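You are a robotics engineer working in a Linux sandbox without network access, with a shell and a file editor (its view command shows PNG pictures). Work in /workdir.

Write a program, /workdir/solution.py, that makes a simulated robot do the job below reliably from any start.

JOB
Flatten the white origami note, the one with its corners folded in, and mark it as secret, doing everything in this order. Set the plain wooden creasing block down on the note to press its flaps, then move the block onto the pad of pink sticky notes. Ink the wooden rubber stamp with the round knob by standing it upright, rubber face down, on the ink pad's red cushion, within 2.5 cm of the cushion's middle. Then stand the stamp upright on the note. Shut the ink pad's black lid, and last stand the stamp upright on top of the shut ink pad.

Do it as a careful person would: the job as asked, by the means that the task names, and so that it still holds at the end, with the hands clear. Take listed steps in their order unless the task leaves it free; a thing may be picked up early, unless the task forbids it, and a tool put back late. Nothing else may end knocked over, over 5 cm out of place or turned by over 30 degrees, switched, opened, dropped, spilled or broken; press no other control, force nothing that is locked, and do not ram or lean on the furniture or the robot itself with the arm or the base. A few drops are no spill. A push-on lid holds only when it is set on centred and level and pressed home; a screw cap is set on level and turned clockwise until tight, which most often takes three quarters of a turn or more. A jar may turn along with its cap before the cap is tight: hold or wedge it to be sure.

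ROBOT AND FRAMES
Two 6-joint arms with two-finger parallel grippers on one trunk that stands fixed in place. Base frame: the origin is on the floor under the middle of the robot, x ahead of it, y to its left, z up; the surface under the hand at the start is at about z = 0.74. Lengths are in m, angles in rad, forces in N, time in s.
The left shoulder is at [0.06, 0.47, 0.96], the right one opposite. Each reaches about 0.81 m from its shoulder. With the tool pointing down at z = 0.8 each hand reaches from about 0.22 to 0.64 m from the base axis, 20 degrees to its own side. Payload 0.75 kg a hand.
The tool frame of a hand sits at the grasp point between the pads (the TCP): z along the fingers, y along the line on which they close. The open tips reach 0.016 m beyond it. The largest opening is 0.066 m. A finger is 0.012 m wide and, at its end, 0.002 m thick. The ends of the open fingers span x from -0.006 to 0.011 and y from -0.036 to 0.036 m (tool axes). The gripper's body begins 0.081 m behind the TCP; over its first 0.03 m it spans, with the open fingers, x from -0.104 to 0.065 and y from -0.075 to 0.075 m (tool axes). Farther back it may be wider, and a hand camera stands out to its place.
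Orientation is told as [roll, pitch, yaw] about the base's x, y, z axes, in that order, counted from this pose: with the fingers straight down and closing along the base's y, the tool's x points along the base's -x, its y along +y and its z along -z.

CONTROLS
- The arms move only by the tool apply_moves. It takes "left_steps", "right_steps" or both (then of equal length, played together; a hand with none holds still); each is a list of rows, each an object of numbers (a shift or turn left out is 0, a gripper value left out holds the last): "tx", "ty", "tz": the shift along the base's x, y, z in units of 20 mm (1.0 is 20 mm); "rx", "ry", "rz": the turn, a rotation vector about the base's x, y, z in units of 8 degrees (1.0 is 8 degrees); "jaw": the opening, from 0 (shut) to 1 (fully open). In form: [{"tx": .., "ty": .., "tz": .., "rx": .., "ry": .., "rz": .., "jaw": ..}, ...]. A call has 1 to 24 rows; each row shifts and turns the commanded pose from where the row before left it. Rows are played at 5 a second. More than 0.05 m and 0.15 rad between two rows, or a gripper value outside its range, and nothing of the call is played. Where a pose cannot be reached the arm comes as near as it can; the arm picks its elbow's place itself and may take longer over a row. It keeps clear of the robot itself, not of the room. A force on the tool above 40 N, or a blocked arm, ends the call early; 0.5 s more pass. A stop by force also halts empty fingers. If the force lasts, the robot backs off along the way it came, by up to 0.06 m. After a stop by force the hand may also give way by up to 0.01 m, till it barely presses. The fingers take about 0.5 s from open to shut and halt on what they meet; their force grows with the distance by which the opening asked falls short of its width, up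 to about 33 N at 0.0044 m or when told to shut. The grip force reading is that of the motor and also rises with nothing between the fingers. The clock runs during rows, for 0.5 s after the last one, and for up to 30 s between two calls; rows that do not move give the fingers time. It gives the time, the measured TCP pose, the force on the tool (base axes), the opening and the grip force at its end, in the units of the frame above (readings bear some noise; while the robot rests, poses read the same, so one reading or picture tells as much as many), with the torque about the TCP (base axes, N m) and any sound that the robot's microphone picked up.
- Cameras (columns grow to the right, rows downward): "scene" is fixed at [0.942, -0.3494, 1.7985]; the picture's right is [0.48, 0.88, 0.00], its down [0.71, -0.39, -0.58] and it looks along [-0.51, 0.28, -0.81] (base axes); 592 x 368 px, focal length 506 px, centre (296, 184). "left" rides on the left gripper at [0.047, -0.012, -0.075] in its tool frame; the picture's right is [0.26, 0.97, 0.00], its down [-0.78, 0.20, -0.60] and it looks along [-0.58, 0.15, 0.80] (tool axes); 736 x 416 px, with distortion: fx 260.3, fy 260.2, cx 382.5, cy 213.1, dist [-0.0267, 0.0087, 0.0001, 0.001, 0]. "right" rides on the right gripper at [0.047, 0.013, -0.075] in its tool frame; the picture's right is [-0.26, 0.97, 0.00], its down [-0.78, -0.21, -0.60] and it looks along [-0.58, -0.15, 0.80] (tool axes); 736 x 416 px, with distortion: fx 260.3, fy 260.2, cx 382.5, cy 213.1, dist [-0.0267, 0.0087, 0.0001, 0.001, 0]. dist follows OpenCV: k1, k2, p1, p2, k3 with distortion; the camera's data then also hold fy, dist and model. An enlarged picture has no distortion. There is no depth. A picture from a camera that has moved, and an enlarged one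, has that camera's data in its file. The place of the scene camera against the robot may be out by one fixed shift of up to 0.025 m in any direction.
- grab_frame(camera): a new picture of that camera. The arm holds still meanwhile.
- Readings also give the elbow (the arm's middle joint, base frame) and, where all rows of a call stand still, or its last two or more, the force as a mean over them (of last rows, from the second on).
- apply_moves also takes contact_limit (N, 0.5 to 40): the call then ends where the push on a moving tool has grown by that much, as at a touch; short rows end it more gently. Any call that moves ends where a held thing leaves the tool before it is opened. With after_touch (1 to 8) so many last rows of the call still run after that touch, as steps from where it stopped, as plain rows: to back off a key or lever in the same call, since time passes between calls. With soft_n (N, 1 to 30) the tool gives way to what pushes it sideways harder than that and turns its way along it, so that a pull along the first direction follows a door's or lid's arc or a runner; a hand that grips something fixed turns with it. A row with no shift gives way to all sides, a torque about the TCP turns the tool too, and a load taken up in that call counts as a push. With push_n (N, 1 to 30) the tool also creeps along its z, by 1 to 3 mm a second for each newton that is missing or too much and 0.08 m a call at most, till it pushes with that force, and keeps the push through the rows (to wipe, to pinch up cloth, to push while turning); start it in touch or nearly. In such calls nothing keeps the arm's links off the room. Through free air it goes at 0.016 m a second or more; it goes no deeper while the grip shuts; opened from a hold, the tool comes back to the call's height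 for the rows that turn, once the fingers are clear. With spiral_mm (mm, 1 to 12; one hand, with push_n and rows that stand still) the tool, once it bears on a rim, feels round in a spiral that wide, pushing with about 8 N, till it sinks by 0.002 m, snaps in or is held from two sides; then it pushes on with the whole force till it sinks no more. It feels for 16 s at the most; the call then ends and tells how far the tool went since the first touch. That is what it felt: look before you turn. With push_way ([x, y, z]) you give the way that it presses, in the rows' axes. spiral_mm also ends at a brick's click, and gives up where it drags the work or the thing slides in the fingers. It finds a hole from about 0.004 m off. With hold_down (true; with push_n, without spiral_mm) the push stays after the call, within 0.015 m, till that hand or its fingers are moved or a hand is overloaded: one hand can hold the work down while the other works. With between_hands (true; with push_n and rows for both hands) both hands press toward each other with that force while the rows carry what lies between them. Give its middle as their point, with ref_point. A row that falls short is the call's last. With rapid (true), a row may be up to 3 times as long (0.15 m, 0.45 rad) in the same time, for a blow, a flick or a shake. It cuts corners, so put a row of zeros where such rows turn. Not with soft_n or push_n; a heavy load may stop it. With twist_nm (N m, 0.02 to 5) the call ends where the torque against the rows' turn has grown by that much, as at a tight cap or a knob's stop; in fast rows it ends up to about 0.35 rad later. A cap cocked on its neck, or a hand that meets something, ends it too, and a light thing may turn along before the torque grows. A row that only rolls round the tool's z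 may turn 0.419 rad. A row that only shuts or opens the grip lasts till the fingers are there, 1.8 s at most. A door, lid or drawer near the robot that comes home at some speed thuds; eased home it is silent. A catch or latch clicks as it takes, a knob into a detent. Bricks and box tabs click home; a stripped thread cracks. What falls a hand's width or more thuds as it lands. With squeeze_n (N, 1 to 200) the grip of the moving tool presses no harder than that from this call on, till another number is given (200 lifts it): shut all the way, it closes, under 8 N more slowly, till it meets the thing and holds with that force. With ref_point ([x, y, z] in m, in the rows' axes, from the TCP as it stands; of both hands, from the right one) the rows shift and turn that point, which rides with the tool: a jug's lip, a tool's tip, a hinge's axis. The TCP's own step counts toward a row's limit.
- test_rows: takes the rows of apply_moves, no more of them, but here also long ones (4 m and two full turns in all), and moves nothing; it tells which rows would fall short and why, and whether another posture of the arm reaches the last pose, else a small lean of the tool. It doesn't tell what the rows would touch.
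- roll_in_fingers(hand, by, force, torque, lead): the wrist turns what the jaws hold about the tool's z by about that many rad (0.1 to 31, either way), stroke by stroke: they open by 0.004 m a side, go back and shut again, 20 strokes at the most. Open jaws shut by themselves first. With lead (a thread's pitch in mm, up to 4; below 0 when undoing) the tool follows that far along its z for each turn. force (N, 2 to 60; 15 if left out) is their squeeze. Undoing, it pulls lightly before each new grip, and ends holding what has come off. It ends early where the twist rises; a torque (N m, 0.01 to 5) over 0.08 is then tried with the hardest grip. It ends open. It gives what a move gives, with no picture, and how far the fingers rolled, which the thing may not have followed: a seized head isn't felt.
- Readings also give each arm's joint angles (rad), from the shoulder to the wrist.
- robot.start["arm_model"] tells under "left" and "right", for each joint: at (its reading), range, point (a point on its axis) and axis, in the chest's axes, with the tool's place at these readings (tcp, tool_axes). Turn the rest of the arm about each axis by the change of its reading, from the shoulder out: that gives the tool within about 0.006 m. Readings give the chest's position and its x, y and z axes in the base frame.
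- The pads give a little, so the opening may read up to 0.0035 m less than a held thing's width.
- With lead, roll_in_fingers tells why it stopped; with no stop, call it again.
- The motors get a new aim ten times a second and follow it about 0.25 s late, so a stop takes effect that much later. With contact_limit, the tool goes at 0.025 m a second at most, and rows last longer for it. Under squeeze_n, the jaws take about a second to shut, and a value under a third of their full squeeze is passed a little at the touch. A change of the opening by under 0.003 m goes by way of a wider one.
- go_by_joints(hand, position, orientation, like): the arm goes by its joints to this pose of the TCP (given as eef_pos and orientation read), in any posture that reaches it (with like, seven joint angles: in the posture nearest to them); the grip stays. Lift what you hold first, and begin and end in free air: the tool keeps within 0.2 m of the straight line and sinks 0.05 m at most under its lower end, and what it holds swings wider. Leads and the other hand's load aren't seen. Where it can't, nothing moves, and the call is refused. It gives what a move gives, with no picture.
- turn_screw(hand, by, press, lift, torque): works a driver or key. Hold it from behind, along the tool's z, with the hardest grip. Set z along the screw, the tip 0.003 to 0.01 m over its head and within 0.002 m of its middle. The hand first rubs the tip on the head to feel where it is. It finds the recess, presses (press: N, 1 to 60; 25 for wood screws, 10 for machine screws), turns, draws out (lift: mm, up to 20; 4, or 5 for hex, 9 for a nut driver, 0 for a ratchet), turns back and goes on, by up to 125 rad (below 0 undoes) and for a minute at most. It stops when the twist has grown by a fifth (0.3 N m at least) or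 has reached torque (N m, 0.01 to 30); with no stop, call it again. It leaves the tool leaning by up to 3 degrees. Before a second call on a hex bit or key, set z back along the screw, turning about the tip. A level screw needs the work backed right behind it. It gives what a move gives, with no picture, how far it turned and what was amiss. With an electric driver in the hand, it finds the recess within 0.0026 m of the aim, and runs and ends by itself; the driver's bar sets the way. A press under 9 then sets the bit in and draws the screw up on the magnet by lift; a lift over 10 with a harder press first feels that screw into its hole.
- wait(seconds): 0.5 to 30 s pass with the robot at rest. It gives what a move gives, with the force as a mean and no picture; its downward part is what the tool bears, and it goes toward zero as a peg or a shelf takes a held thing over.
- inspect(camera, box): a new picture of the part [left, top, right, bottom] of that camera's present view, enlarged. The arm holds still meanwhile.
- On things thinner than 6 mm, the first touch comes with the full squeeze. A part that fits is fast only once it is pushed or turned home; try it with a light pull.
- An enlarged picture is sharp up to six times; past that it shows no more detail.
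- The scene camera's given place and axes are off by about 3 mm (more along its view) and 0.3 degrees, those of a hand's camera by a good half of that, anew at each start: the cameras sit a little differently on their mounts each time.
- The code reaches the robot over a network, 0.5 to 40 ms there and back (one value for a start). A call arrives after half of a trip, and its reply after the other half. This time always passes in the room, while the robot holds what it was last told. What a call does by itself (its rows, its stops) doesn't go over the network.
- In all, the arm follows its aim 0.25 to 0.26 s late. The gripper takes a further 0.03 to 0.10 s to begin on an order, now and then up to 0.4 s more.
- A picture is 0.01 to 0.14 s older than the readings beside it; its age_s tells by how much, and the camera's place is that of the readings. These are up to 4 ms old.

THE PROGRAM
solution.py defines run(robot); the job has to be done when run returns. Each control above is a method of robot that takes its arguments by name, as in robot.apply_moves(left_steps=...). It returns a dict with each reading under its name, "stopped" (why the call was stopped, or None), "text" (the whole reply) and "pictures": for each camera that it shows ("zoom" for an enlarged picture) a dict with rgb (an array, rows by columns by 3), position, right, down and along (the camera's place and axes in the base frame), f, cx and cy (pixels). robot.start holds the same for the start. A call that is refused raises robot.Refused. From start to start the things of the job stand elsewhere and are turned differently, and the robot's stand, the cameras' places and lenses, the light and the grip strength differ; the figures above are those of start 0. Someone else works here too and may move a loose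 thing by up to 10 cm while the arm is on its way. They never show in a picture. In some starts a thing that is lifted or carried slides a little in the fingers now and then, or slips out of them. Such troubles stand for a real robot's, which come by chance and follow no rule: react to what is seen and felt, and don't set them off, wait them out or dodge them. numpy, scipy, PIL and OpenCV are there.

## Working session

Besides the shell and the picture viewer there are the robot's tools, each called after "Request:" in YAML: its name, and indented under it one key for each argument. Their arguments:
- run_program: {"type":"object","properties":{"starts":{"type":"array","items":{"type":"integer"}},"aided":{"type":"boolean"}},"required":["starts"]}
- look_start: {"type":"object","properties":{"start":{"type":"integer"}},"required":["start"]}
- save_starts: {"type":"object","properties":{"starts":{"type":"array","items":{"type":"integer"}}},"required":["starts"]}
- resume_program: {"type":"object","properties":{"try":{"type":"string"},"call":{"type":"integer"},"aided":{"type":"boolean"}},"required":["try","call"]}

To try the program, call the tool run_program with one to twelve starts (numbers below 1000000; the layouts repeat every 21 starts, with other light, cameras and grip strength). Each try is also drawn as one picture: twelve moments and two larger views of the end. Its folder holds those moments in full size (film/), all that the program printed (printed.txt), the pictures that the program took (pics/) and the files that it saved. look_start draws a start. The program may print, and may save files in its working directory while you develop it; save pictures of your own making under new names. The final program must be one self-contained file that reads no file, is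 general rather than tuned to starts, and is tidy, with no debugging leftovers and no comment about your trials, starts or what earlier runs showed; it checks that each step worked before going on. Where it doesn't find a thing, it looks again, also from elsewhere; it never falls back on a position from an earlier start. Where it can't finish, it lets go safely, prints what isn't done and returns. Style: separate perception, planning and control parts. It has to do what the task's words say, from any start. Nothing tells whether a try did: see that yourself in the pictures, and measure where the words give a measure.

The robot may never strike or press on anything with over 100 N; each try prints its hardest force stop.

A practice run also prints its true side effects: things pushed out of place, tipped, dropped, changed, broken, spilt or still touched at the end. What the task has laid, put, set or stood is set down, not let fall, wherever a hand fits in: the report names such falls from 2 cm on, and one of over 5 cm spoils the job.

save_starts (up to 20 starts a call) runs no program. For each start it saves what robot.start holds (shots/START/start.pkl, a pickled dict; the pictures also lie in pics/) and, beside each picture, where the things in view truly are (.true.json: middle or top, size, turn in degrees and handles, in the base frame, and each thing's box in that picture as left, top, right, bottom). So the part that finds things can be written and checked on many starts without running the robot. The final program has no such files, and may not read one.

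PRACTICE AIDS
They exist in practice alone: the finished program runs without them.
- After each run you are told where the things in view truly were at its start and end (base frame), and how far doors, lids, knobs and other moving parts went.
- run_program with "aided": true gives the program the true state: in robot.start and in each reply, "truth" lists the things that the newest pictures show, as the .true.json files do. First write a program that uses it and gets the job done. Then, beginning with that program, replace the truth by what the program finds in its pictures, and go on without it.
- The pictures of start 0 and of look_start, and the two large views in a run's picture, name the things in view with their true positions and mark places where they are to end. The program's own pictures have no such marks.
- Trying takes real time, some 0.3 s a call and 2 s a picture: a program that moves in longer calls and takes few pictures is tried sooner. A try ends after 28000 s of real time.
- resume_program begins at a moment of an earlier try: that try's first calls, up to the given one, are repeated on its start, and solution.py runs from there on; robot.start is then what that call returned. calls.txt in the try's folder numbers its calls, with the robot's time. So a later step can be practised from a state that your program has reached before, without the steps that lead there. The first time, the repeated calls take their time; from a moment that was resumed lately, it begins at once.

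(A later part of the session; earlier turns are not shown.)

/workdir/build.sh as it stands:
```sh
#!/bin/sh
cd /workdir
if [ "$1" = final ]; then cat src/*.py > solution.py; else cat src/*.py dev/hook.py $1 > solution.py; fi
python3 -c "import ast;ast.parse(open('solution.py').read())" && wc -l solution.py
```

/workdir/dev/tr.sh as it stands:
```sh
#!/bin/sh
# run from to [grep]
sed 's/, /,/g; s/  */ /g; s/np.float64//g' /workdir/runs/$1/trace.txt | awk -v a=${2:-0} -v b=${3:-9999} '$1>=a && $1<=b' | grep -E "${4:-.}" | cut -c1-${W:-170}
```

Request:
resume_program:
  try: "027_start72"
  call: 53
  aided: true

```text
start 72: the program ran to its end; ended at 272 s after 139 calls; force stops 0; side effects: none; picture: runs/036_start72/film.png
truly, at the start (base frame, m): creasing block middle [0.475, -0.304, 0.752], turned -73.0 degrees; folded note middle [0.283, -0.1, 0.744], its own corners [[0.296, -0.067, 0.761], [0.279, -0.134, 0.76], [0.257, -0.237, 0.752], [0.327, 0.033, 0.751]], 58% lying open; sticky notes middle [0.319, 0.19, 0.745], turned 111.0 degrees; rubber stamp middle [0.501, -0.032, 0.777], turned -135.0 degrees; ink pad middle [0.474, 0.086, 0.746], turned -40.0 degrees; ink pad lid middle [0.506, 0.125, 0.784], turned to 100.1 degrees (shut 0.0, open 178.0); pencil middle [0.367, -0.381, 0.827], turned -134.0 degrees; colored pencil middle [0.361, -0.387, 0.826], turned -135.0 degrees; colored pencil middle [0.355, -0.393, 0.827], turned -136.0 degrees; pencil pot middle [0.348, -0.374, 0.788], turned -135.0 degrees; letter sheet middle [0.633, 0.322, 0.74], its own corners [[0.601, 0.496, 0.74], [0.457, 0.335, 0.74], [0.664, 0.148, 0.74], [0.809, 0.309, 0.74]], 100% lying open; eraser middle [0.319, -0.407, 0.749], turned -79.0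 degrees; tape spool middle [0.298, -0.455, 0.784], turned -65.0 degrees; tape roll middle [0.296, -0.451, 0.783], turned -65.0 degrees; tape dispenser middle [0.297, -0.455, 0.768], turned -65.0 degrees; pen cap middle [0.251, -0.45, 0.745], turned 157.0 degrees
truly, at the end (base frame, m): creasing block middle [0.319, 0.184, 0.762], turned 64.0 degrees; folded note middle [0.284, -0.099, 0.744], its own corners [[0.296, -0.067, 0.761], [0.28, -0.134, 0.76], [0.258, -0.237, 0.751], [0.327, 0.034, 0.751]], 58% lying open; sticky notes middle [0.319, 0.19, 0.745], turned 111.0 degrees; rubber stamp middle [0.501, -0.032, 0.777], turned -135.0 degrees; ink pad middle [0.474, 0.086, 0.746], turned -40.0 degrees; ink pad lid middle [0.506, 0.125, 0.784], turned to 100.1 degrees (shut 0.0, open 178.0); colored pencil middle [0.355, -0.393, 0.827], turned -136.0 degrees; colored pencil middle [0.361, -0.387, 0.826], turned -135.0 degrees; pencil middle [0.367, -0.381, 0.827], turned -134.0 degrees; tape spool middle [0.298, -0.455, 0.784], turned -65.0 degrees; tape roll middle [0.296, -0.451, 0.783], turned -65.0 degrees; pencil pot middle [0.348, -0.374, 0.788], turned -135.0 degrees; tape dispenser middle [0.297, -0.455, 0.768], turned -65.0 degrees; eraser middle [0.319, -0.407, 0.749], turned -79.0 degrees; black pen middle [0.228, -0.504, 0.745], turned 157.0 degrees; used-up tape core middle [0.237, -0.619, 0.749], turned -135.0 degrees
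truly, parts that move: ink pad lid turns from 0 (shut) to 178 (open) degrees: 100.1 at the start, 100.1 to 100.1 on the way, 100.1 at the end; crayon case lid turns from 0 (shut) to 115 (open) degrees: -0 at the start, -0 to -0 on the way, -0 at the end
```

```bash
cd /workdir; dev/tr.sh 036_start72 0 470 'MOVED|EVENT|LETGO|PLAN|PRINT|HOOK|SIDE|GRIP|borne|find_in|END' | cut -c1-150
```

```text
 102.3 c36 p27 PLAN creasing block -> folded note right cost 2.9 tilt 90 side -90 x0 STOPOVER [424.0,-449.6]
 147.8 c41 p31 SIDE yaw 1 lean 90/90 ['74 99 69 69 28 27','85 106 90 82 51 42']
 149.6 c46 p35 SIDE yaw 0 lean 90/90 ['66 100 65 74 37 28','102 105 103 70 55 61']
 156.8 c52 p36 GRIP 23.5
 158.3 c54 p37 find_in_hand (37,'right') block 0.95 (s0.91 f0.52 v0.72) err [-6.6,0.9,18.9] yaw 1 lean 90/90 d [-0.5,1.0,2.9] [-0.3,-1.1,0.4] 
 165.3 c57 p38 find_in_hand (38,'right') block 1.04 (s0.99 f0.68 v0.72) err [-0.6,15.5,44.6] yaw 94 lean 91/91 d [0.3,0.3,0.7] [0.0,0.8,-0.8] 
 171.4 c62 p38 borne at [1.0,0.4,1.3]
 177.7 c70 p42 SIDE yaw -22 lean 90/90 ['4 4 3 3 66 53','22 22 20 24 103 90']
 181.2 c72 p43 PLAN creasing block -> folded note right cost 1.0 tilt 30 side 0 x0 
 189.0 c77 p47 SIDE yaw -26 lean 90/90 ['1 1 1 1 99 83','46 53 37 36 103 103']
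 190.8 c82 p51 SIDE yaw -29 lean 90/90 ['1 1 4 1 94 74','53 37 49 53 97 98']
 200.4 c89 p52 GRIP 29.3
 202.1 c91 p53 find_in_hand (53,'right') block 0.97 (s0.94 f0.47 v0.65) err [0.3,15.9,46.1] yaw 108 lean 94/91 d [0.7,0.2,1.8] [-0.9,-3.9,-0.5] 
 210.2 c94 p54 find_in_hand (54,'right') block 1.05 (s0.99 f0.94 v0.66) err [2.6,0.5,3.6] yaw 3 lean 3/6 d [1.6,-0.8,1.7] [-0.5,-1.9,-2.0] 
 212.0 c97 p56 LETGO true underside [(-1.3,6)]
 215.6 c99 p56 MOVED creasing block [-1.0,-2.0,-14.0] apply_moves
 220.2 c106 p60 PLAN creasing block -> sticky notes left cost 0.8 tilt 30 side 0 x0 
 246.7 c116 p63 GRIP 31.0
 248.4 c118 p64 find_in_hand (64,'left') block 1.02 (s0.96 f0.92 v0.64) err [2.9,1.4,-2.9] yaw 1 lean 4/6 d [1.2,-3.3,0.8] [-2.9,-1.6,-1.8] 
 252.5 c120 p65 find_in_hand (65,'left') block 1.06 (s0.99 f0.97 v0.74) err [-0.7,1.8,0.3] yaw 1 lean 4/7 d [-1.2,-1.1,0.6] [-2.5,2.0,-2.5] 
 262.8 c132 p68 borne at [3.9,-1.7,-3.0]
 272.4 c139 p70 END cpu 80 286 MB
```

```bash
cd /workdir; ./build.sh; cat dev/sm.sh
```

```text
1994 solution.py
#!/bin/sh
for d in /workdir/runs/$1*; do r=$(basename $d); echo "== $r"; /workdir/dev/tr.sh $r 0 9999 "${2:-MOVED|EVENT|LETGO|DAB|PLAN|PRINT|HOOK|END}" | sed "s/^ *\([0-9]*\)\.[0-9] c[0-9]* /\1 /; s/apply_moves//; s/rubber //; s/folded //; s/creasing //; s/true underside//; s/Trying again,as/!/; s/PRINT //; s/PLAN //; s/sticky notes/sticky/; s/ink pad/pad/; s/ side -*0//; s/ x-*0 //; s/cost //; s/EVENT \[('heard','\([a-z]*\)')\] None/\1/" | grep -vE "MOVED (block|stamp) .-?[0-4]\.0,-?[0-4]\.0," | sed "s/\.0\b//g" | cut -c1-90 | tr '\n' '|'; echo; done
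```

Request:
run_program:
  starts: [84,85,86,87,88,89,90,121,105,108]
  aided: true

```text
start 84: the program ran to its end; ended at 280 s after 251 calls; force stops 0; side effects: none; picture: runs/037_start84/film.png
truly, at the start (base frame, m): creasing block middle [0.469, -0.259, 0.752], turned 123.0 degrees; folded note middle [0.319, -0.135, 0.744], its own corners [[0.331, -0.103, 0.761], [0.314, -0.169, 0.76], [0.292, -0.272, 0.752], [0.362, -0.002, 0.751]], 58% lying open; sticky notes middle [0.4, 0.11, 0.745], turned 53.0 degrees; rubber stamp middle [0.525, -0.189, 0.777], turned -135.0 degrees; ink pad middle [0.53, 0.068, 0.746], turned -11.0 degrees; ink pad lid middle [0.54, 0.117, 0.784], turned to 100.1 degrees (shut 0.0, open 178.0); pencil middle [0.402, -0.417, 0.827], turned -134.0 degrees; colored pencil middle [0.396, -0.422, 0.826], turned -135.0 degrees; colored pencil middle [0.39, -0.428, 0.827], turned -136.0 degrees; pencil pot middle [0.383, -0.409, 0.788], turned -135.0 degrees; eraser middle [0.354, -0.443, 0.749], turned -79.0 degrees; tape spool middle [0.333, -0.491, 0.784], turned -65.0 degrees; tape roll middle [0.332, -0.487, 0.783], turned -65.0 degrees; tape dispenser middle [0.333, -0.49, 0.768], turned -65.0 degrees; pen cap middle [0.286, -0.486, 0.745], turned 157.0 degrees; black pen middle [0.263, -0.54, 0.745], turned 157.0 degrees
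truly, at the end (base frame, m): creasing block middle [0.398, 0.11, 0.762], turned 69.0 degrees; folded note middle [0.314, -0.127, 0.744], its own corners [[0.325, -0.094, 0.761], [0.311, -0.161, 0.76], [0.292, -0.265, 0.752], [0.352, 0.008, 0.751]], 58% lying open; sticky notes middle [0.4, 0.11, 0.745], turned 53.0 degrees; rubber stamp middle [0.526, 0.069, 0.794], turned -28.0 degrees; ink pad middle [0.533, 0.067, 0.746], turned -11.0 degrees; ink pad lid middle [0.533, 0.066, 0.755], turned to -0.0 degrees (shut 0.0, open 178.0); colored pencil middle [0.39, -0.428, 0.827], turned -136.0 degrees; colored pencil middle [0.396, -0.422, 0.826], turned -135.0 degrees; pencil middle [0.402, -0.417, 0.827], turned -134.0 degrees; pencil pot middle [0.383, -0.409, 0.788], turned -135.0 degrees; tape spool middle [0.333, -0.491, 0.784], turned -65.0 degrees; tape roll middle [0.332, -0.487, 0.783], turned -65.0 degrees; eraser middle [0.354, -0.443, 0.749], turned -79.0 degrees; tape dispenser middle [0.333, -0.49, 0.768], turned -65.0 degrees; pen cap middle [0.286, -0.486, 0.745], turned 157.0 degrees; black pen middle [0.263, -0.54, 0.745], turned 157.0 degrees
truly, parts that move: ink pad lid turns from 0 (shut) to 178 (open) degrees: 100.1 at the start, -0 to 100.2 on the way, -0 at the end; crayon case lid turns from 0 (shut) to 115 (open) degrees: -0 at the start, -0 to -0 on the way, -0 at the end; hole punch lever turns from 0 (shut) to 27 (open) degrees: -0 at the start, -0 to -0 on the way, -0 at the end

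start 85: the program ran to its end; ended at 285 s after 245 calls; force stops 0; side effects: none; picture: runs/037_start85/film.png
truly, at the start (base frame, m): creasing block middle [0.308, -0.313, 0.752], turned 49.0 degrees; folded note middle [0.283, -0.1, 0.744], its own corners [[0.296, -0.068, 0.761], [0.279, -0.134, 0.76], [0.257, -0.237, 0.752], [0.327, 0.033, 0.751]], 58% lying open; sticky notes middle [0.248, 0.105, 0.745], turned 120.0 degrees; rubber stamp middle [0.511, -0.199, 0.777], turned -135.0 degrees; ink pad middle [0.535, -0.033, 0.746], turned -60.0 degrees; ink pad lid middle [0.578, -0.008, 0.784], turned to 100.1 degrees (shut 0.0, open 178.0); pencil middle [0.366, -0.381, 0.827], turned -134.0 degrees; colored pencil middle [0.361, -0.387, 0.826], turned -135.0 degrees; colored pencil middle [0.355, -0.393, 0.827], turned -136.0 degrees; pencil pot middle [0.348, -0.374, 0.788], turned -135.0 degrees; eraser middle [0.319, -0.407, 0.749], turned -79.0 degrees; tape spool middle [0.298, -0.455, 0.784], turned -65.0 degrees; tape roll middle [0.296, -0.451, 0.783], turned -65.0 degrees; tape dispenser middle [0.297, -0.455, 0.768], turned -65.0 degrees; pen cap middle [0.251, -0.45, 0.745], turned 157.0 degrees; black pen middle [0.228, -0.505, 0.745], turned 157.0 degrees
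truly, at the end (base frame, m): creasing block middle [0.248, 0.106, 0.762], turned -60.0 degrees; folded note middle [0.286, -0.107, 0.744], its own corners [[0.299, -0.075, 0.761], [0.281, -0.141, 0.76], [0.257, -0.244, 0.751], [0.331, 0.025, 0.751]], 58% lying open; sticky notes middle [0.248, 0.106, 0.745], turned 120.0 degrees; rubber stamp middle [0.537, -0.035, 0.794], turned -59.0 degrees; ink pad middle [0.537, -0.033, 0.746], turned -58.0 degrees; ink pad lid middle [0.537, -0.033, 0.755], turned to -0.0 degrees (shut 0.0, open 178.0); tape roll middle [0.296, -0.451, 0.783], turned -65.0 degrees; colored pencil middle [0.355, -0.393, 0.827], turned -136.0 degrees; colored pencil middle [0.361, -0.387, 0.826], turned -135.0 degrees; pencil middle [0.366, -0.381, 0.827], turned -134.0 degrees; tape dispenser middle [0.297, -0.455, 0.768], turned -65.0 degrees; used-up tape core middle [0.237, -0.619, 0.749], turned -135.0 degrees; black pen middle [0.228, -0.505, 0.745], turned 157.0 degrees; pencil pot middle [0.348, -0.374, 0.788], turned -135.0 degrees; pen cap middle [0.251, -0.45, 0.745], turned 157.0 degrees; eraser middle [0.319, -0.407, 0.749], turned -79.0 degrees
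truly, parts that move: ink pad lid turns from 0 (shut) to 178 (open) degrees: 100.1 at the start, -0 to 100.2 on the way, -0 at the end; crayon case lid turns from 0 (shut) to 115 (open) degrees: -0 at the start, -0 to -0 on the way, -0 at the end; hole punch lever turns from 0 (shut) to 27 (open) degrees: -0 at the start, -0 to -0 on the way, -0 at the end; embosser lever turns from 0 (shut) to 18 (open) degrees: -0 at the start, -0 to -0 on the way, -0 at the end
Trying again, as this grip does not reach the sticky notes.
Trying again, as a move was stopped in row 3 (right hand): the held thing left the tool.

start 86: the program ran to its end; ended at 342 s after 294 calls; force stops 0; side effects: none; picture: runs/037_start86/film.png
truly, at the start (base frame, m): creasing block middle [0.508, -0.272, 0.752], turned 65.0 degrees; folded note middle [0.283, -0.1, 0.744], its own corners [[0.296, -0.068, 0.761], [0.279, -0.134, 0.76], [0.257, -0.237, 0.752], [0.327, 0.033, 0.751]], 58% lying open; sticky notes middle [0.28, 0.154, 0.745], turned 67.0 degrees; rubber stamp middle [0.446, -0.241, 0.777], turned -135.0 degrees; ink pad middle [0.532, -0.008, 0.746], turned -21.0 degrees; ink pad lid middle [0.55, 0.038, 0.784], turned to 100.1 degrees (shut 0.0, open 178.0); pencil middle [0.366, -0.381, 0.827], turned -134.0 degrees; colored pencil middle [0.361, -0.387, 0.826], turned -135.0 degrees; colored pencil middle [0.355, -0.393, 0.827], turned -136.0 degrees; pencil pot middle [0.348, -0.374, 0.788], turned -135.0 degrees; eraser middle [0.319, -0.407, 0.749], turned -79.0 degrees; tape spool middle [0.298, -0.455, 0.784], turned -65.0 degrees; tape roll middle [0.296, -0.451, 0.783], turned -65.0 degrees; tape dispenser middle [0.297, -0.455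, 0.768], turned -65.0 degrees; black pen middle [0.228, -0.505, 0.745], turned 157.0 degrees
truly, at the end (base frame, m): creasing block middle [0.283, 0.148, 0.762], turned -112.0 degrees; folded note middle [0.285, -0.098, 0.744], its own corners [[0.299, -0.066, 0.761], [0.28, -0.132, 0.76], [0.255, -0.235, 0.752], [0.332, 0.034, 0.751]], 58% lying open; sticky notes middle [0.28, 0.154, 0.745], turned 67.0 degrees; rubber stamp middle [0.539, -0.009, 0.794], turned -153.0 degrees; ink pad middle [0.536, -0.008, 0.746], turned -21.0 degrees; ink pad lid middle [0.536, -0.009, 0.755], turned to -0.0 degrees (shut 0.0, open 178.0); colored pencil middle [0.355, -0.393, 0.827], turned -136.0 degrees; colored pencil middle [0.361, -0.387, 0.826], turned -135.0 degrees; pencil middle [0.366, -0.381, 0.827], turned -134.0 degrees; tape spool middle [0.298, -0.455, 0.784], turned -65.0 degrees; tape roll middle [0.296, -0.451, 0.783], turned -65.0 degrees; pencil pot middle [0.348, -0.374, 0.788], turned -135.0 degrees; tape dispenser middle [0.297, -0.455, 0.768], turned -65.0 degrees; eraser middle [0.319, -0.407, 0.749], turned -79.0 degrees; black pen middle [0.228, -0.505, 0.745], turned 157.0 degrees; used-up tape core middle [0.237, -0.619, 0.749], turned -135.0 degrees
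truly, parts that move: ink pad lid turns from 0 (shut) to 178 (open) degrees: 100.1 at the start, -0 to 100.1 on the way, -0 at the end; crayon case lid turns from 0 (shut) to 115 (open) degrees: -0 at the start, -0 to -0 on the way, -0 at the end; hole punch lever turns from 0 (shut) to 27 (open) degrees: -0 at the start, -0 to -0 on the way, -0 at the end; embosser lever turns from 0 (shut) to 18 (open) degrees: -0 at the start, -0 to -0 on the way, -0 at the end
Trying again, as a move was stopped in row 1 (right hand): the held thing left the tool.
Trying again, as a move was stopped in row 1 (right hand): the held thing left the tool.

start 87: the program ran to its end; ended at 256 s after 241 calls; force stops 0; side effects: none; picture: runs/037_start87/film.png
truly, at the start (base frame, m): creasing block middle [0.426, -0.296, 0.752], turned -76.0 degrees; folded note middle [0.319, -0.135, 0.744], its own corners [[0.331, -0.103, 0.761], [0.314, -0.169, 0.76], [0.292, -0.272, 0.752], [0.362, -0.002, 0.751]], 58% lying open; sticky notes middle [0.518, 0.192, 0.745], turned 142.0 degrees; rubber stamp middle [0.626, -0.111, 0.777], turned -135.0 degrees; ink pad middle [0.486, 0.053, 0.746], turned 12.0 degrees; ink pad lid middle [0.475, 0.102, 0.784], turned to 100.1 degrees (shut 0.0, open 178.0); pencil middle [0.402, -0.417, 0.827], turned -134.0 degrees; colored pencil middle [0.396, -0.423, 0.826], turned -135.0 degrees; colored pencil middle [0.39, -0.428, 0.827], turned -136.0 degrees; pencil pot middle [0.383, -0.41, 0.788], turned -135.0 degrees; eraser middle [0.354, -0.443, 0.749], turned -79.0 degrees; tape spool middle [0.333, -0.491, 0.784], turned -65.0 degrees; tape roll middle [0.331, -0.487, 0.783], turned -65.0 degrees; tape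 dispenser middle [0.332, -0.49, 0.768], turned -65.0 degrees; pen cap middle [0.286, -0.486, 0.745], turned 157.0 degrees; letter sheet middle [0.668, 0.286, 0.74], its own corners [[0.637, 0.46, 0.74], [0.492, 0.3, 0.74], [0.7, 0.113, 0.74], [0.844, 0.273, 0.74]], 100% lying open
truly, at the end (base frame, m): creasing block middle [0.519, 0.192, 0.762], turned -113.0 degrees; folded note middle [0.328, -0.144, 0.744], its own corners [[0.34, -0.111, 0.761], [0.325, -0.178, 0.76], [0.306, -0.282, 0.752], [0.367, -0.009, 0.751]], 58% lying open; sticky notes middle [0.518, 0.192, 0.745], turned 142.0 degrees; rubber stamp middle [0.485, 0.049, 0.794], turned 162.0 degrees; ink pad middle [0.485, 0.054, 0.746], turned 12.0 degrees; ink pad lid middle [0.485, 0.053, 0.755], turned to -0.0 degrees (shut 0.0, open 178.0); colored pencil middle [0.39, -0.428, 0.827], turned -136.0 degrees; colored pencil middle [0.396, -0.423, 0.826], turned -135.0 degrees; pencil middle [0.402, -0.417, 0.827], turned -134.0 degrees; pencil pot middle [0.383, -0.41, 0.788], turned -135.0 degrees; tape spool middle [0.333, -0.491, 0.784], turned -65.0 degrees; tape roll middle [0.331, -0.487, 0.783], turned -65.0 degrees; eraser middle [0.354, -0.443, 0.749], turned -79.0 degrees; tape dispenser middle [0.332, -0.49, 0.768], turned -65.0 degrees; pen cap middle [0.286, -0.486, 0.745], turned 157.0 degrees; black pen middle [0.263, -0.54, 0.745], turned 157.0 degrees
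truly, parts that move: ink pad lid turns from 0 (shut) to 178 (open) degrees: 100.1 at the start, -0 to 100.1 on the way, -0 at the end; crayon case lid turns from 0 (shut) to 115 (open) degrees: -0 at the start, -0 to -0 on the way, -0 at the end; hole punch lever turns from 0 (shut) to 27 (open) degrees: -0 at the start, -0 to -0 on the way, -0 at the end

start 88: the program ran to its end; ended at 306 s after 262 calls; force stops 0; side effects: none; picture: runs/037_start88/film.png
truly, at the start (base frame, m): creasing block middle [0.495, -0.304, 0.752], turned 77.0 degrees; folded note middle [0.283, -0.1, 0.744], its own corners [[0.296, -0.068, 0.761], [0.279, -0.134, 0.76], [0.257, -0.237, 0.752], [0.327, 0.033, 0.751]], 58% lying open; sticky notes middle [0.25, 0.095, 0.745], turned 8.0 degrees; rubber stamp middle [0.478, -0.222, 0.777], turned -135.0 degrees; ink pad middle [0.432, 0.074, 0.746], turned -102.0 degrees; ink pad lid middle [0.481, 0.064, 0.784], turned to 100.1 degrees (shut 0.0, open 178.0); pencil middle [0.366, -0.381, 0.827], turned -134.0 degrees; colored pencil middle [0.361, -0.387, 0.826], turned -135.0 degrees; colored pencil middle [0.355, -0.393, 0.827], turned -136.0 degrees; pencil pot middle [0.348, -0.374, 0.788], turned -135.0 degrees; eraser middle [0.319, -0.407, 0.749], turned -79.0 degrees; tape spool middle [0.298, -0.455, 0.784], turned -65.0 degrees; tape roll middle [0.296, -0.451, 0.783], turned -65.0 degrees; tape dispenser middle [0.297, -0.455, 0.768], turned -65.0 degrees; pen cap middle [0.251, -0.45, 0.745], turned 157.0 degrees
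truly, at the end (base frame, m): creasing block middle [0.245, 0.093, 0.762], turned 67.0 degrees; folded note middle [0.276, -0.084, 0.744], its own corners [[0.286, -0.051, 0.761], [0.274, -0.119, 0.76], [0.259, -0.223, 0.752], [0.31, 0.052, 0.751]], 59% lying open; sticky notes middle [0.25, 0.095, 0.745], turned 8.0 degrees; rubber stamp middle [0.435, 0.075, 0.794], turned 168.0 degrees; ink pad middle [0.432, 0.075, 0.746], turned -102.0 degrees; ink pad lid middle [0.432, 0.075, 0.755], turned to -0.0 degrees (shut 0.0, open 178.0); colored pencil middle [0.355, -0.393, 0.827], turned -136.0 degrees; colored pencil middle [0.361, -0.387, 0.826], turned -135.0 degrees; pencil middle [0.366, -0.381, 0.827], turned -134.0 degrees; pencil pot middle [0.348, -0.374, 0.788], turned -135.0 degrees; tape spool middle [0.298, -0.455, 0.784], turned -65.0 degrees; tape roll middle [0.296, -0.451, 0.783], turned -65.0 degrees; tape dispenser middle [0.297, -0.455, 0.768], turned -65.0 degrees; eraser middle [0.319, -0.407, 0.749], turned -79.0 degrees; pen cap middle [0.251, -0.45, 0.745], turned 157.0 degrees; black pen middle [0.228, -0.505, 0.745], turned 157.0 degrees
truly, parts that move: ink pad lid turns from 0 (shut) to 178 (open) degrees: 100.1 at the start, -0 to 100.3 on the way, -0 at the end; crayon case lid turns from 0 (shut) to 115 (open) degrees: -0 at the start, -0 to -0 on the way, -0 at the end; hole punch lever turns from 0 (shut) to 27 (open) degrees: -0 at the start, -0 to -0 on the way, -0 at the end

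start 89: the program ran to its end; ended at 265 s after 224 calls; force stops 0; side effects: none; picture: runs/037_start89/film.png
truly, at the start (base frame, m): creasing block middle [0.515, -0.265, 0.752], turned -54.0 degrees; folded note middle [0.283, -0.17, 0.744], its own corners [[0.296, -0.138, 0.761], [0.279, -0.205, 0.76], [0.257, -0.308, 0.752], [0.327, -0.037, 0.751]], 58% lying open; sticky notes middle [0.325, 0.089, 0.745], turned -174.0 degrees; rubber stamp middle [0.502, -0.157, 0.777], turned -135.0 degrees; ink pad middle [0.471, -0.013, 0.746], turned -148.0 degrees; ink pad lid middle [0.498, -0.055, 0.784], turned to 100.1 degrees (shut 0.0, open 178.0); pencil middle [0.366, -0.452, 0.827], turned -134.0 degrees; colored pencil middle [0.361, -0.458, 0.826], turned -135.0 degrees; colored pencil middle [0.355, -0.464, 0.827], turned -136.0 degrees; pencil pot middle [0.348, -0.445, 0.788], turned -135.0 degrees; tape dispenser middle [0.297, -0.525, 0.768], turned -65.0 degrees; letter sheet middle [0.633, 0.251, 0.74], its own corners [[0.601, 0.425, 0.74], [0.457, 0.264, 0.74], [0.664, 0.077, 0.74], [0.809, 0.238, 0.74]], 100% lying open
truly, at the end (base frame, m): creasing block middle [0.325, 0.089, 0.762], turned 111.0 degrees; folded note middle [0.282, -0.166, 0.744], its own corners [[0.295, -0.134, 0.761], [0.277, -0.2, 0.76], [0.252, -0.302, 0.752], [0.329, -0.034, 0.751]], 58% lying open; sticky notes middle [0.325, 0.089, 0.745], turned -174.0 degrees; rubber stamp middle [0.472, -0.008, 0.794], turned -148.0 degrees; ink pad middle [0.471, -0.008, 0.746], turned -148.0 degrees; ink pad lid middle [0.471, -0.008, 0.755], turned to -0.0 degrees (shut 0.0, open 178.0); colored pencil middle [0.355, -0.464, 0.827],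 turned -136.0 degrees; colored pencil middle [0.361, -0.458, 0.826], turned -135.0 degrees; pencil middle [0.366, -0.452, 0.827], turned -134.0 degrees; tape spool middle [0.298, -0.526, 0.784], turned -65.0 degrees; tape roll middle [0.296, -0.522, 0.783], turned -65.0 degrees; pencil pot middle [0.348, -0.445, 0.788], turned -135.0 degrees; tape dispenser middle [0.297, -0.525, 0.768], turned -65.0 degrees; eraser middle [0.319, -0.478, 0.749], turned -79.0 degrees; black pen middle [0.228, -0.575, 0.745], turned 157.0 degrees; used-up tape core middle [0.237, -0.689, 0.749], turned -135.0 degrees
truly, parts that move: ink pad lid turns from 0 (shut) to 178 (open) degrees: 100.1 at the start, -0 to 100.1 on the way, -0 at the end; crayon case lid turns from 0 (shut) to 115 (open) degrees: -0 at the start, -0 to -0 on the way, -0 at the end; hole punch lever turns from 0 (shut) to 27 (open) degrees: -0 at the start, -0 to -0 on the way, -0 at the end

start 90: the program ran to its end; ended at 297 s after 296 calls; force stops 1, the hardest at 40 N; side effects: none; picture: runs/037_start90/film.png
truly, at the start (base frame, m): creasing block middle [0.289, -0.309, 0.752], turned 62.0 degrees; folded note middle [0.283, -0.1, 0.744], its own corners [[0.296, -0.067, 0.761], [0.279, -0.134, 0.76], [0.257, -0.237, 0.752], [0.327, 0.033, 0.751]], 58% lying open; sticky notes middle [0.434, 0.215, 0.745], turned 34.0 degrees; rubber stamp middle [0.499, -0.085, 0.777], turned -135.0 degrees; ink pad middle [0.591, 0.054, 0.746], turned -62.0 degrees; ink pad lid middle [0.636, 0.077, 0.784], turned to 100.1 degrees (shut 0.0, open 178.0); pencil middle [0.367, -0.381, 0.827], turned -134.0 degrees; colored pencil middle [0.361, -0.387, 0.826], turned -135.0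 degrees; colored pencil middle [0.355, -0.393, 0.827], turned -136.0 degrees; pencil pot middle [0.348, -0.374, 0.788], turned -135.0 degrees; eraser middle [0.319, -0.407, 0.749], turned -79.0 degrees; tape spool middle [0.298, -0.455, 0.784], turned -65.0 degrees; tape roll middle [0.296, -0.451, 0.783], turned -65.0 degrees; tape dispenser middle [0.297, -0.455, 0.768], turned -65.0 degrees; letter sheet middle [0.633, 0.322, 0.74], its own corners [[0.601, 0.496, 0.74], [0.457, 0.335, 0.74], [0.664, 0.148, 0.74], [0.809, 0.309, 0.74]], 100% lying open; pen cap middle [0.251, -0.45, 0.745], turned 157.0 degrees
truly, at the end (base frame, m): creasing block middle [0.433, 0.215, 0.762], turned 80.0 degrees; folded note middle [0.301, -0.096, 0.744], its own corners [[0.315, -0.064, 0.761], [0.297, -0.131, 0.76], [0.274, -0.234, 0.752], [0.346, 0.036, 0.751]], 58% lying open; sticky notes middle [0.434, 0.215, 0.745], turned 34.0 degrees; rubber stamp middle [0.591, 0.052, 0.794], turned 163.0 degrees; ink pad middle [0.591, 0.055, 0.746], turned -62.0 degrees; ink pad lid middle [0.591, 0.055, 0.755], turned to -0.0 degrees (shut 0.0, open 178.0); colored pencil middle [0.355, -0.393, 0.827], turned -136.0 degrees; colored pencil middle [0.361, -0.387, 0.826], turned -135.0 degrees; pencil middle [0.367, -0.381, 0.827], turned -134.0 degrees; tape spool middle [0.298, -0.455, 0.784], turned -65.0 degrees; tape roll middle [0.296, -0.451, 0.783], turned -65.0 degrees; pencil pot middle [0.348, -0.374, 0.788], turned -135.0 degrees; tape dispenser middle [0.297, -0.455, 0.768], turned -65.0 degrees; eraser middle [0.319, -0.407, 0.749], turned -79.0 degrees; black pen middle [0.228, -0.504, 0.745], turned 157.0 degrees; used-up tape core middle [0.237, -0.619, 0.749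], turned -135.0 degrees
truly, parts that move: ink pad lid turns from 0 (shut) to 178 (open) degrees: 100.1 at the start, -0 to 100.4 on the way, -0 at the end; crayon case lid turns from 0 (shut) to 115 (open) degrees: -0 at the start, -0 to -0 on the way, -0 at the end; hole punch lever turns from 0 (shut) to 27 (open) degrees: -0 at the start, -0 to -0 on the way, -0 at the end; embosser lever turns from 0 (shut) to 18 (open) degrees: -0 at the start, -0 to -0 on the way, -0 at the end
Trying again, as a move was stopped in row 6 (right hand): the held thing left the tool.
Trying again, as a move was stopped in row 2 (right hand): the force on the tool passed its limit at 40 N (the readings are from after the stop).
Trying again, as the ink pad has moved.

start 121: the program ran to its end; ended at 289 s after 253 calls; force stops 0; side effects: none; picture: runs/037_start121/film.png
truly, at the start (base frame, m): creasing block middle [0.484, -0.252, 0.752], turned 49.0 degrees; folded note middle [0.283, -0.17, 0.744], its own corners [[0.296, -0.138, 0.761], [0.279, -0.204, 0.76], [0.257, -0.308, 0.752], [0.327, -0.037, 0.751]], 58% lying open; sticky notes middle [0.474, 0.062, 0.745], turned -112.0 degrees; rubber stamp middle [0.547, -0.142, 0.777], turned -135.0 degrees; ink pad middle [0.576, -0.002, 0.746], turned -155.0 degrees; ink pad lid middle [0.598, -0.047, 0.784], turned to 100.1 degrees (shut 0.0, open 178.0); pencil middle [0.367, -0.452, 0.827], turned -134.0 degrees; colored pencil middle [0.361, -0.458, 0.826], turned -135.0 degrees; colored pencil middle [0.355, -0.463, 0.827], turned -136.0 degrees; pencil pot middle [0.348, -0.445, 0.788], turned -135.0 degrees; eraser middle [0.319, -0.478, 0.749], turned -79.0 degrees; tape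 spool middle [0.298, -0.526, 0.784], turned -65.0 degrees; tape roll middle [0.296, -0.522, 0.783], turned -65.0 degrees; tape dispenser middle [0.297, -0.525, 0.768], turned -65.0 degrees; letter sheet middle [0.633, 0.251, 0.74], its own corners [[0.601, 0.425, 0.74], [0.457, 0.264, 0.74], [0.664, 0.077, 0.74], [0.809, 0.238, 0.74]], 100% lying open; pen cap middle [0.251, -0.521, 0.745], turned 157.0 degrees
truly, at the end (base frame, m): creasing block middle [0.471, 0.074, 0.762], turned -157.0 degrees; folded note middle [0.279, -0.164, 0.744], its own corners [[0.292, -0.132, 0.761], [0.274, -0.198, 0.76], [0.25, -0.301, 0.752], [0.325, -0.032, 0.751]], 58% lying open; sticky notes middle [0.474, 0.062, 0.745], turned -112.0 degrees; rubber stamp middle [0.579, 0.005, 0.794], turned -140.0 degrees; ink pad middle [0.577, 0.001, 0.746], turned -155.0 degrees; ink pad lid middle [0.577, 0.001, 0.755], turned to -0.0 degrees (shut 0.0, open 178.0); colored pencil middle [0.355, -0.463, 0.827], turned -136.0 degrees; colored pencil middle [0.361, -0.458, 0.826], turned -135.0 degrees; pencil middle [0.367, -0.452, 0.827], turned -134.0 degrees; tape spool middle [0.298, -0.526, 0.784], turned -65.0 degrees; tape roll middle [0.296, -0.522, 0.783], turned -65.0 degrees; pencil pot middle [0.348, -0.445, 0.788], turned -135.0 degrees; tape dispenser middle [0.297, -0.525, 0.768], turned -65.0 degrees; eraser middle [0.319, -0.478, 0.749], turned -79.0 degrees; pen cap middle [0.251, -0.521, 0.745], turned 157.0 degrees; black pen middle [0.228, -0.575, 0.745], turned 157.0 degrees
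truly, parts that move: ink pad lid turns from 0 (shut) to 178 (open) degrees: 100.1 at the start, -0 to 100.1 on the way, -0 at the end; crayon case lid turns from 0 (shut) to 115 (open) degrees: -0 at the start, -0 to -0 on the way, -0 at the end; hole punch lever turns from 0 (shut) to 27 (open) degrees: -0 at the start, -0 to -0 on the way, -0 at the end; embosser lever turns from 0 (shut) to 18 (open) degrees: -0 at the start, -0 to -0 on the way, -0 at the end
Trying again, as the rubber stamp has moved.

start 105: the program ran to its end; ended at 284 s after 272 calls; force stops 0; side effects: none; picture: runs/037_start105/film.png
truly, at the start (base frame, m): creasing block middle [0.469, -0.259, 0.752], turned 123.0 degrees; folded note middle [0.319, -0.135, 0.744], its own corners [[0.331, -0.103, 0.761], [0.314, -0.169, 0.76], [0.292, -0.272, 0.752], [0.362, -0.002, 0.751]], 58% lying open; sticky notes middle [0.4, 0.11, 0.745], turned 53.0 degrees; rubber stamp middle [0.525, -0.189, 0.777], turned -135.0 degrees; ink pad middle [0.53, 0.068, 0.746], turned -11.0 degrees; ink pad lid middle [0.54, 0.117, 0.784], turned to 100.1 degrees (shut 0.0, open 178.0); pencil middle [0.402, -0.417, 0.827], turned -134.0 degrees; colored pencil middle [0.396, -0.422, 0.826], turned -135.0 degrees; colored pencil middle [0.39, -0.428, 0.827], turned -136.0 degrees; pencil pot middle [0.383, -0.409, 0.788], turned -135.0 degrees; eraser middle [0.354, -0.443, 0.749], turned -79.0 degrees; tape spool middle [0.333, -0.491, 0.784], turned -65.0 degrees; tape roll middle [0.332, -0.487, 0.783], turned -65.0 degrees; tape dispenser middle [0.333, -0.49, 0.768], turned -65.0 degrees; pen cap middle [0.286, -0.486, 0.745], turned 157.0 degrees; black pen middle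 [0.263, -0.54, 0.745], turned 157.0 degrees
truly, at the end (base frame, m): creasing block middle [0.403, 0.107, 0.762], turned 54.0 degrees; folded note middle [0.31, -0.125, 0.744], its own corners [[0.321, -0.092, 0.761], [0.308, -0.159, 0.76], [0.292, -0.264, 0.751], [0.346, 0.011, 0.751]], 58% lying open; sticky notes middle [0.4, 0.11, 0.745], turned 53.0 degrees; rubber stamp middle [0.535, 0.072, 0.794], turned -11.0 degrees; ink pad middle [0.533, 0.066, 0.746], turned -11.0 degrees; ink pad lid middle [0.533, 0.066, 0.755], turned to -0.0 degrees (shut 0.0, open 178.0); colored pencil middle [0.39, -0.428, 0.827], turned -136.0 degrees; colored pencil middle [0.396, -0.422, 0.826], turned -135.0 degrees; pencil middle [0.402, -0.417, 0.827], turned -134.0 degrees; pencil pot middle [0.383, -0.409, 0.788], turned -135.0 degrees; tape spool middle [0.333, -0.491, 0.784], turned -65.0 degrees; tape roll middle [0.332, -0.487, 0.783], turned -65.0 degrees; eraser middle [0.354, -0.443, 0.749], turned -79.0 degrees; tape dispenser middle [0.333, -0.49, 0.768], turned -65.0 degrees; pen cap middle [0.286, -0.486, 0.745], turned 157.0 degrees; black pen middle [0.263, -0.54, 0.745], turned 157.0 degrees
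truly, parts that move: ink pad lid turns from 0 (shut) to 178 (open) degrees: 100.1 at the start, -0 to 100.1 on the way, -0 at the end; crayon case lid turns from 0 (shut) to 115 (open) degrees: -0 at the start, -0 to -0 on the way, -0 at the end; hole punch lever turns from 0 (shut) to 27 (open) degrees: -0 at the start, -0 to -0 on the way, -0 at the end

start 108: the program ran to its end; ended at 266 s after 134 calls; force stops 0; side effects: none; picture: runs/037_start108/film.png
truly, at the start (base frame, m): creasing block middle [0.426, -0.295, 0.752], turned -76.0 degrees; folded note middle [0.319, -0.135, 0.744], its own corners [[0.331, -0.103, 0.761], [0.314, -0.169, 0.76], [0.292, -0.272, 0.752], [0.362, -0.002, 0.751]], 58% lying open; sticky notes middle [0.518, 0.192, 0.745], turned 142.0 degrees; rubber stamp middle [0.626, -0.111, 0.777], turned -135.0 degrees; ink pad middle [0.486, 0.053, 0.746], turned 12.0 degrees; ink pad lid middle [0.475, 0.102, 0.784], turned to 100.1 degrees (shut 0.0, open 178.0); pencil middle [0.402, -0.417, 0.827], turned -134.0 degrees; colored pencil middle [0.396, -0.422, 0.826], turned -135.0 degrees; colored pencil middle [0.39, -0.428, 0.827], turned -136.0 degrees; pencil pot middle [0.383, -0.409, 0.788], turned -135.0 degrees; eraser middle [0.354, -0.443, 0.749], turned -79.0 degrees; tape spool middle [0.333, -0.491, 0.784], turned -65.0 degrees; tape roll middle [0.332, -0.487, 0.783], turned -65.0 degrees; tape dispenser middle [0.333, -0.49, 0.768], turned -65.0 degrees; pen cap middle [0.286, -0.486, 0.745], turned 157.0 degrees; letter sheet middle [0.668, 0.287, 0.74], its own corners [[0.637, 0.46, 0.74], [0.492, 0.3, 0.74], [0.7, 0.113, 0.74], [0.844, 0.273, 0.74]], 100% lying open
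truly, at the end (base frame, m): creasing block middle [0.321, -0.134, 0.753], turned -111.0 degrees; folded note middle [0.316, -0.133, 0.741], its own corners [[0.33, -0.103, 0.74], [0.314, -0.166, 0.74], [0.29, -0.27, 0.744], [0.358, 0.001, 0.743]], 58% lying open; sticky notes middle [0.518, 0.192, 0.745], turned 142.0 degrees; rubber stamp middle [0.626, -0.111, 0.777], turned -135.0 degrees; ink pad middle [0.486, 0.053, 0.746], turned 12.0 degrees; ink pad lid middle [0.475, 0.102, 0.784], turned to 100.1 degrees (shut 0.0, open 178.0); colored pencil middle [0.39, -0.428, 0.827], turned -136.0 degrees; colored pencil middle [0.396, -0.422, 0.826], turned -135.0 degrees; pencil middle [0.402, -0.417, 0.827], turned -134.0 degrees; pencil pot middle [0.383, -0.409, 0.788], turned -135.0 degrees; tape spool middle [0.333, -0.491, 0.784], turned -65.0 degrees; tape roll middle [0.332, -0.487, 0.783], turned -65.0 degrees; eraser middle [0.354, -0.443, 0.749], turned -79.0 degrees; tape dispenser middle [0.333, -0.49, 0.768], turned -65.0 degrees; pen cap middle [0.286, -0.486, 0.745], turned 157.0 degrees; black pen middle [0.263, -0.54, 0.745], turned 157.0 degrees
truly, parts that move: ink pad lid turns from 0 (shut) to 178 (open) degrees: 100.1 at the start, 100.1 to 100.1 on the way, 100.1 at the end; crayon case lid turns from 0 (shut) to 115 (open) degrees: -0 at the start, -0 to -0 on the way, -0 at the end
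Trying again, as a move was stopped in row 7 (left hand): the held thing left the tool.
Trying again, as the left hand falls short of where it should go.
Trying again, as the creasing block has moved.
Trying again, as the creasing block has moved.
Trying again, as the creasing block has moved.
Trying again, as the creasing block has moved.
Trying again, as the creasing block has moved.
Trying again, as the creasing block has moved.
Stopped, as too many attempts went wrong. Not done: move the block on to the sticky notes; ink the stamp; stand the stamp on the note; shut the ink pad; stand the stamp on the shut ink pad; check that all has stayed in place.
```

```bash
cd /workdir; dev/tr.sh 037_start108 50 470 'MOVED|EVENT|LETGO|PLAN|PRINT|HOOK|SIDE|GRIP|borne|find_in|END' | cut -c1-150; dev/sm.sh 037_start8[56] 'MOVED|EVENT|LETGO|DAB|PLAN|PRINT|GRIP|SIDE'; dev/sm.sh 037_start90 'MOVED|EVENT|LETGO|DAB|PLAN|PRINT|GRIP|SIDE'
```

```text
 54.3 c39 p23 GRIP 27.9
 56.0 c41 p24 find_in_hand (24,'right') block 1.03 (s0.97 f0.91 v0.66) err [-5.0,0.3,-1.2] yaw -0 lean 2/6 d [-0.4,4.4,7.3] [-0.2,-2.5,0.3] 
 59.1 c43 p25 find_in_hand (25,'right') block 0.97 (s0.91 f0.93 v0.66) err [-3.9,-0.3,-4.2] yaw 3 lean 8/5 d [1.6,-0.1,3.0] [2.0,-8.1,-2.2] 
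 61.3 c47 p28 find_in_hand (28,'right') block 0.99 (s0.92 f0.95 v0.65) err [-4.0,-2.1,2.3] yaw 2 lean 2/11 d [0.0,0.2,-0.8] [1.7,1.0,0.8] 
 62.8 c50 p30 LETGO true underside [(2.5,10)]
 66.2 c52 p30 MOVED creasing block [-2.0,-2.0,-21.0] apply_moves
 70.7 c59 p34 PLAN creasing block -> sticky notes left cost 2.5 tilt 40 side 0 x0 
 91.6 c70 p37 GRIP 30.3
 94.1 c71 p37 EVENT [] stopped in row 7 (left hand): the held thing left the tool; the commanded pose is now the measured one
 94.1 c71 p37 PRINT Trying again,as a move was stopped in row 7 (left hand): the held thing left the tool.
 94.1 c71 p37 LETGO true underside []
 95.8 c72 p37 PRINT Trying again,as the left hand falls short of where it should go.
 98.9 c80 p43 SIDE yaw -0 lean 0/0 ['88 64 94 60 33 31','61 54 55 56 6 7']
 103.8 c82 p44 PLAN creasing block -> sticky notes left cost 2.8 tilt 40 side 0 x0 
 115.0 c87 p48 SIDE yaw 99 lean 113/0 ['77 67 102 54 34 34','99 95 96 63 32 31']
 115.0 c87 p48 PRINT Trying again,as the creasing block has moved.
 119.7 c90 p50 PLAN creasing block -> sticky notes right cost 3.8 tilt 90 side -90 x0 STOPOVER [426.9,-508.4]
 153.4 c95 p54 SIDE yaw -1 lean 0/0 ['98 71 89 72 31 34','106 99 101 64 53 54']
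 153.4 c95 p54 PRINT Trying again,as the creasing block has moved.
 156.9 c97 p55 PLAN creasing block -> sticky notes left cost 4.1 tilt 31 side -10 x0 
 166.6 c102 p59 SIDE yaw -100 lean 113/0 ['78 62 94 63 42 42','97 97 102 74 43 42']
 166.6 c102 p59 PRINT Trying again,as the creasing block has moved.
 171.2 c107 p63 PLAN creasing block -> sticky notes right cost 4.6 tilt 90 side -90 x24 STOPOVER [398.0,-520.0]
 204.7 c112 p67 SIDE yaw 99 lean 113/0 ['1 1 1 1 0 0','96 102 103 64 34 32']
 206.7 c117 p71 SIDE yaw -0 lean 0/0 ['0 0 0 0 0 0','110 103 104 64 36 28']
 206.7 c117 p71 PRINT Trying again,as the creasing block has moved.
 211.3 c120 p72 PLAN creasing block -> sticky notes left cost 4.9 tilt 40 side 0 x0 
 221.0 c125 p76 SIDE yaw 99 lean 113/0 ['83 75 102 59 39 37','99 93 92 62 29 27']
 221.0 c125 p76 PRINT Trying again,as the creasing block has moved.
 225.6 c128 p78 PLAN creasing block -> sticky notes right cost 4.8 tilt 90 side 90 x0 STOPOVER [461.5,-471.5]
 260.7 c133 p82 SIDE yaw -0 lean 0/0 ['105 88 71 72 33 39','107 89 84 92 25 19']
 260.7 c133 p82 PRINT Trying again,as the creasing block has moved.
 260.7 c133 p82 PRINT Stopped,as too many attempts went wrong. Not done: move the block on to the sticky notes; ink the stamp; stand the stamp on the 
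 265.9 c134 p82 END cpu 154 299 MB
== 037_start85
45 p21 block -> note right 3.6 tilt 30 x16 |61 p24 GRIP 28.5|66 p28 LETGO  [(1.7,4)]|75 p32 block -> sticky right 0.8 tilt 30|93 p35 GRIP 30.9|95 p36 ! this grip does not reach the sticky.|95 p36 LETGO  []|96 p36 EVENT [] stopped in row 3 (right hand): the held thing left the tool; the commanded|96 p36 ! a move was stopped in row 3 (right hand): the held thing left the tool.|99 p40 SIDE yaw -0 lean 0/1 ['107 71 107 102 28 28','110 85 108 65 34 42']|103 p41 block -> sticky right 0.8 tilt 30|114 p45 SIDE yaw -0 lean 0/1 ['107 72 107 102 27 22','109 85 106 64 41 46']|117 p49 SIDE yaw -0 lean 0/1 ['105 89 104 101 32 30','110 64 106 64 45 47']|124 p50 GRIP 30.6|150 p63 stamp -> pad right 0.7 tilt 30|162 p66 GRIP 24.4|183 p72 stamp -> note right 0.8 tilt 30|193 p75 GRIP 24.4|203 p79 DAB  [(-13.4,1)]|205 p82 DAB  [(-18.9,1)]|206 p82 MOVED note [5.5,-2.5] |206 p85 LETGO  [(2.7,1)]|237 p94 thud|242 p98 stamp -> pad right 0.8 tilt 30|258 p101 MOVED note [-4,-0.5] |258 p101 GRIP 24.4|
== 037_start86
44 p20 block -> note right 4.6 tilt 14 side -10|62 p23 GRIP 29.3|65 p24 EVENT [] stopped in row 1 (right hand): the held thing left the tool; the commanded|65 p24 ! a move was stopped in row 1 (right hand): the held thing left the tool.|68 p28 SIDE yaw -0 lean 0/0 ['1 1 1 3 0 0','102 79 100 97 44 40']|73 p29 block -> note right 5.8 tilt 20 x-29 |80 p33 SIDE yaw -1 lean 0/0 ['104 77 105 103 37 31','109 66 96 66 58 48']|82 p37 SIDE yaw -1 lean 0/0 ['102 77 102 99 40 44','109 79 96 67 53 50']|89 p38 GRIP 30.7|92 p39 EVENT [] stopped in row 1 (right hand): the held thing left the tool; the commanded|92 p39 ! a move was stopped in row 1 (right hand): the held thing left the tool.|95 p43 SIDE yaw 0 lean 0/0 ['99 66 100 96 37 28','106 90 88 65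 24 25']|99 p44 block -> note right 2.2 tilt 30 x-16 |107 p48 SIDE yaw -0 lean 0/0 ['102 75 101 98 27 33','103 100 99 97 58 60']|109 p52 SIDE yaw -0 lean 0/0 ['105 75 105 99 42 36','105 84 102 94 43 50']|115 p53 GRIP 28.1|130 p57 LETGO  [(4.2,4)]|138 p61 block -> sticky left 0.8 tilt 30|159 p64 GRIP 28.8|181 p72 stamp -> pad right 1.1 tilt 40|197 p75 GRIP 24.7|218 p83 stamp -> note right 1.8 tilt 32 side -12|230 p86 GRIP 24|244 p93 DAB  [(-10.7,1)]|246 p96 DAB  [(-17.1,2)]|249 p99 DAB  [(-23.3,1)]|250 p104 LETGO  [(4.7,2)]|285 p113 thud|290 p117 stamp -> pad right 1.3 tilt 40|310 p120 GRIP 24|
== 037_start90
41 p21 block -> note right 1.8 tilt 30|56 p24 GRIP 28.9|58 p24 EVENT [] stopped in row 6 (right hand): the held thing left the tool; the commanded|58 p24 ! a move was stopped in row 6 (right hand): the held thing left the tool.|63 p24 EVENT [] stopped in row 2 (right hand): the force on the tool passed its limit at 4|63 p24 ! a move was stopped in row 2 (right hand): the force on the tool passed its limit |67 p28 SIDE yaw 0 lean 0/0 ['105 68 93 87 45 47','108 95 106 65 40 44']|70 p29 block -> note right 2.1 tilt 30 x16 |74 p33 SIDE yaw 0 lean 0/0 ['103 79 97 84 51 54','107 95 102 64 51 53']|76 p37 SIDE yaw 0 lean 0/0 ['81 86 79 88 39 42','110 61 103 67 44 57']|83 p38 GRIP 28.9|88 p42 LETGO  [(1.3,4)]|98 p46 block -> sticky left 0.8 tilt 20|121 p49 GRIP 30.7|143 p57 stamp -> pad left 3.6 tilt 50|156 p60 GRIP 24.4|181 p74 stamp -> note left 3.8 tilt 51 side -12|190 p77 MOVED pad [0,4,0] |190 p77 GRIP 24.4|205 p83 DAB  [(-9.6,3)]|207 p86 DAB  [(-16.2,3)]|209 p89 DAB  [(-20.8,3)]|210 p89 MOVED note [6,0] |212 p92 DAB  [(-27.2,3)]|213 p92 MOVED note [5.5,1] |215 p95 DAB  [(-33.1,4)]|216 p95 MOVED note [3.5,3] |216 p98 LETGO  [(6.1,2)]|235 p116 ! the pad has moved.|251 p124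 thud|257 p130 stamp -> pad left 1.4 tilt 40|270 p133 GRIP 24.4|
```

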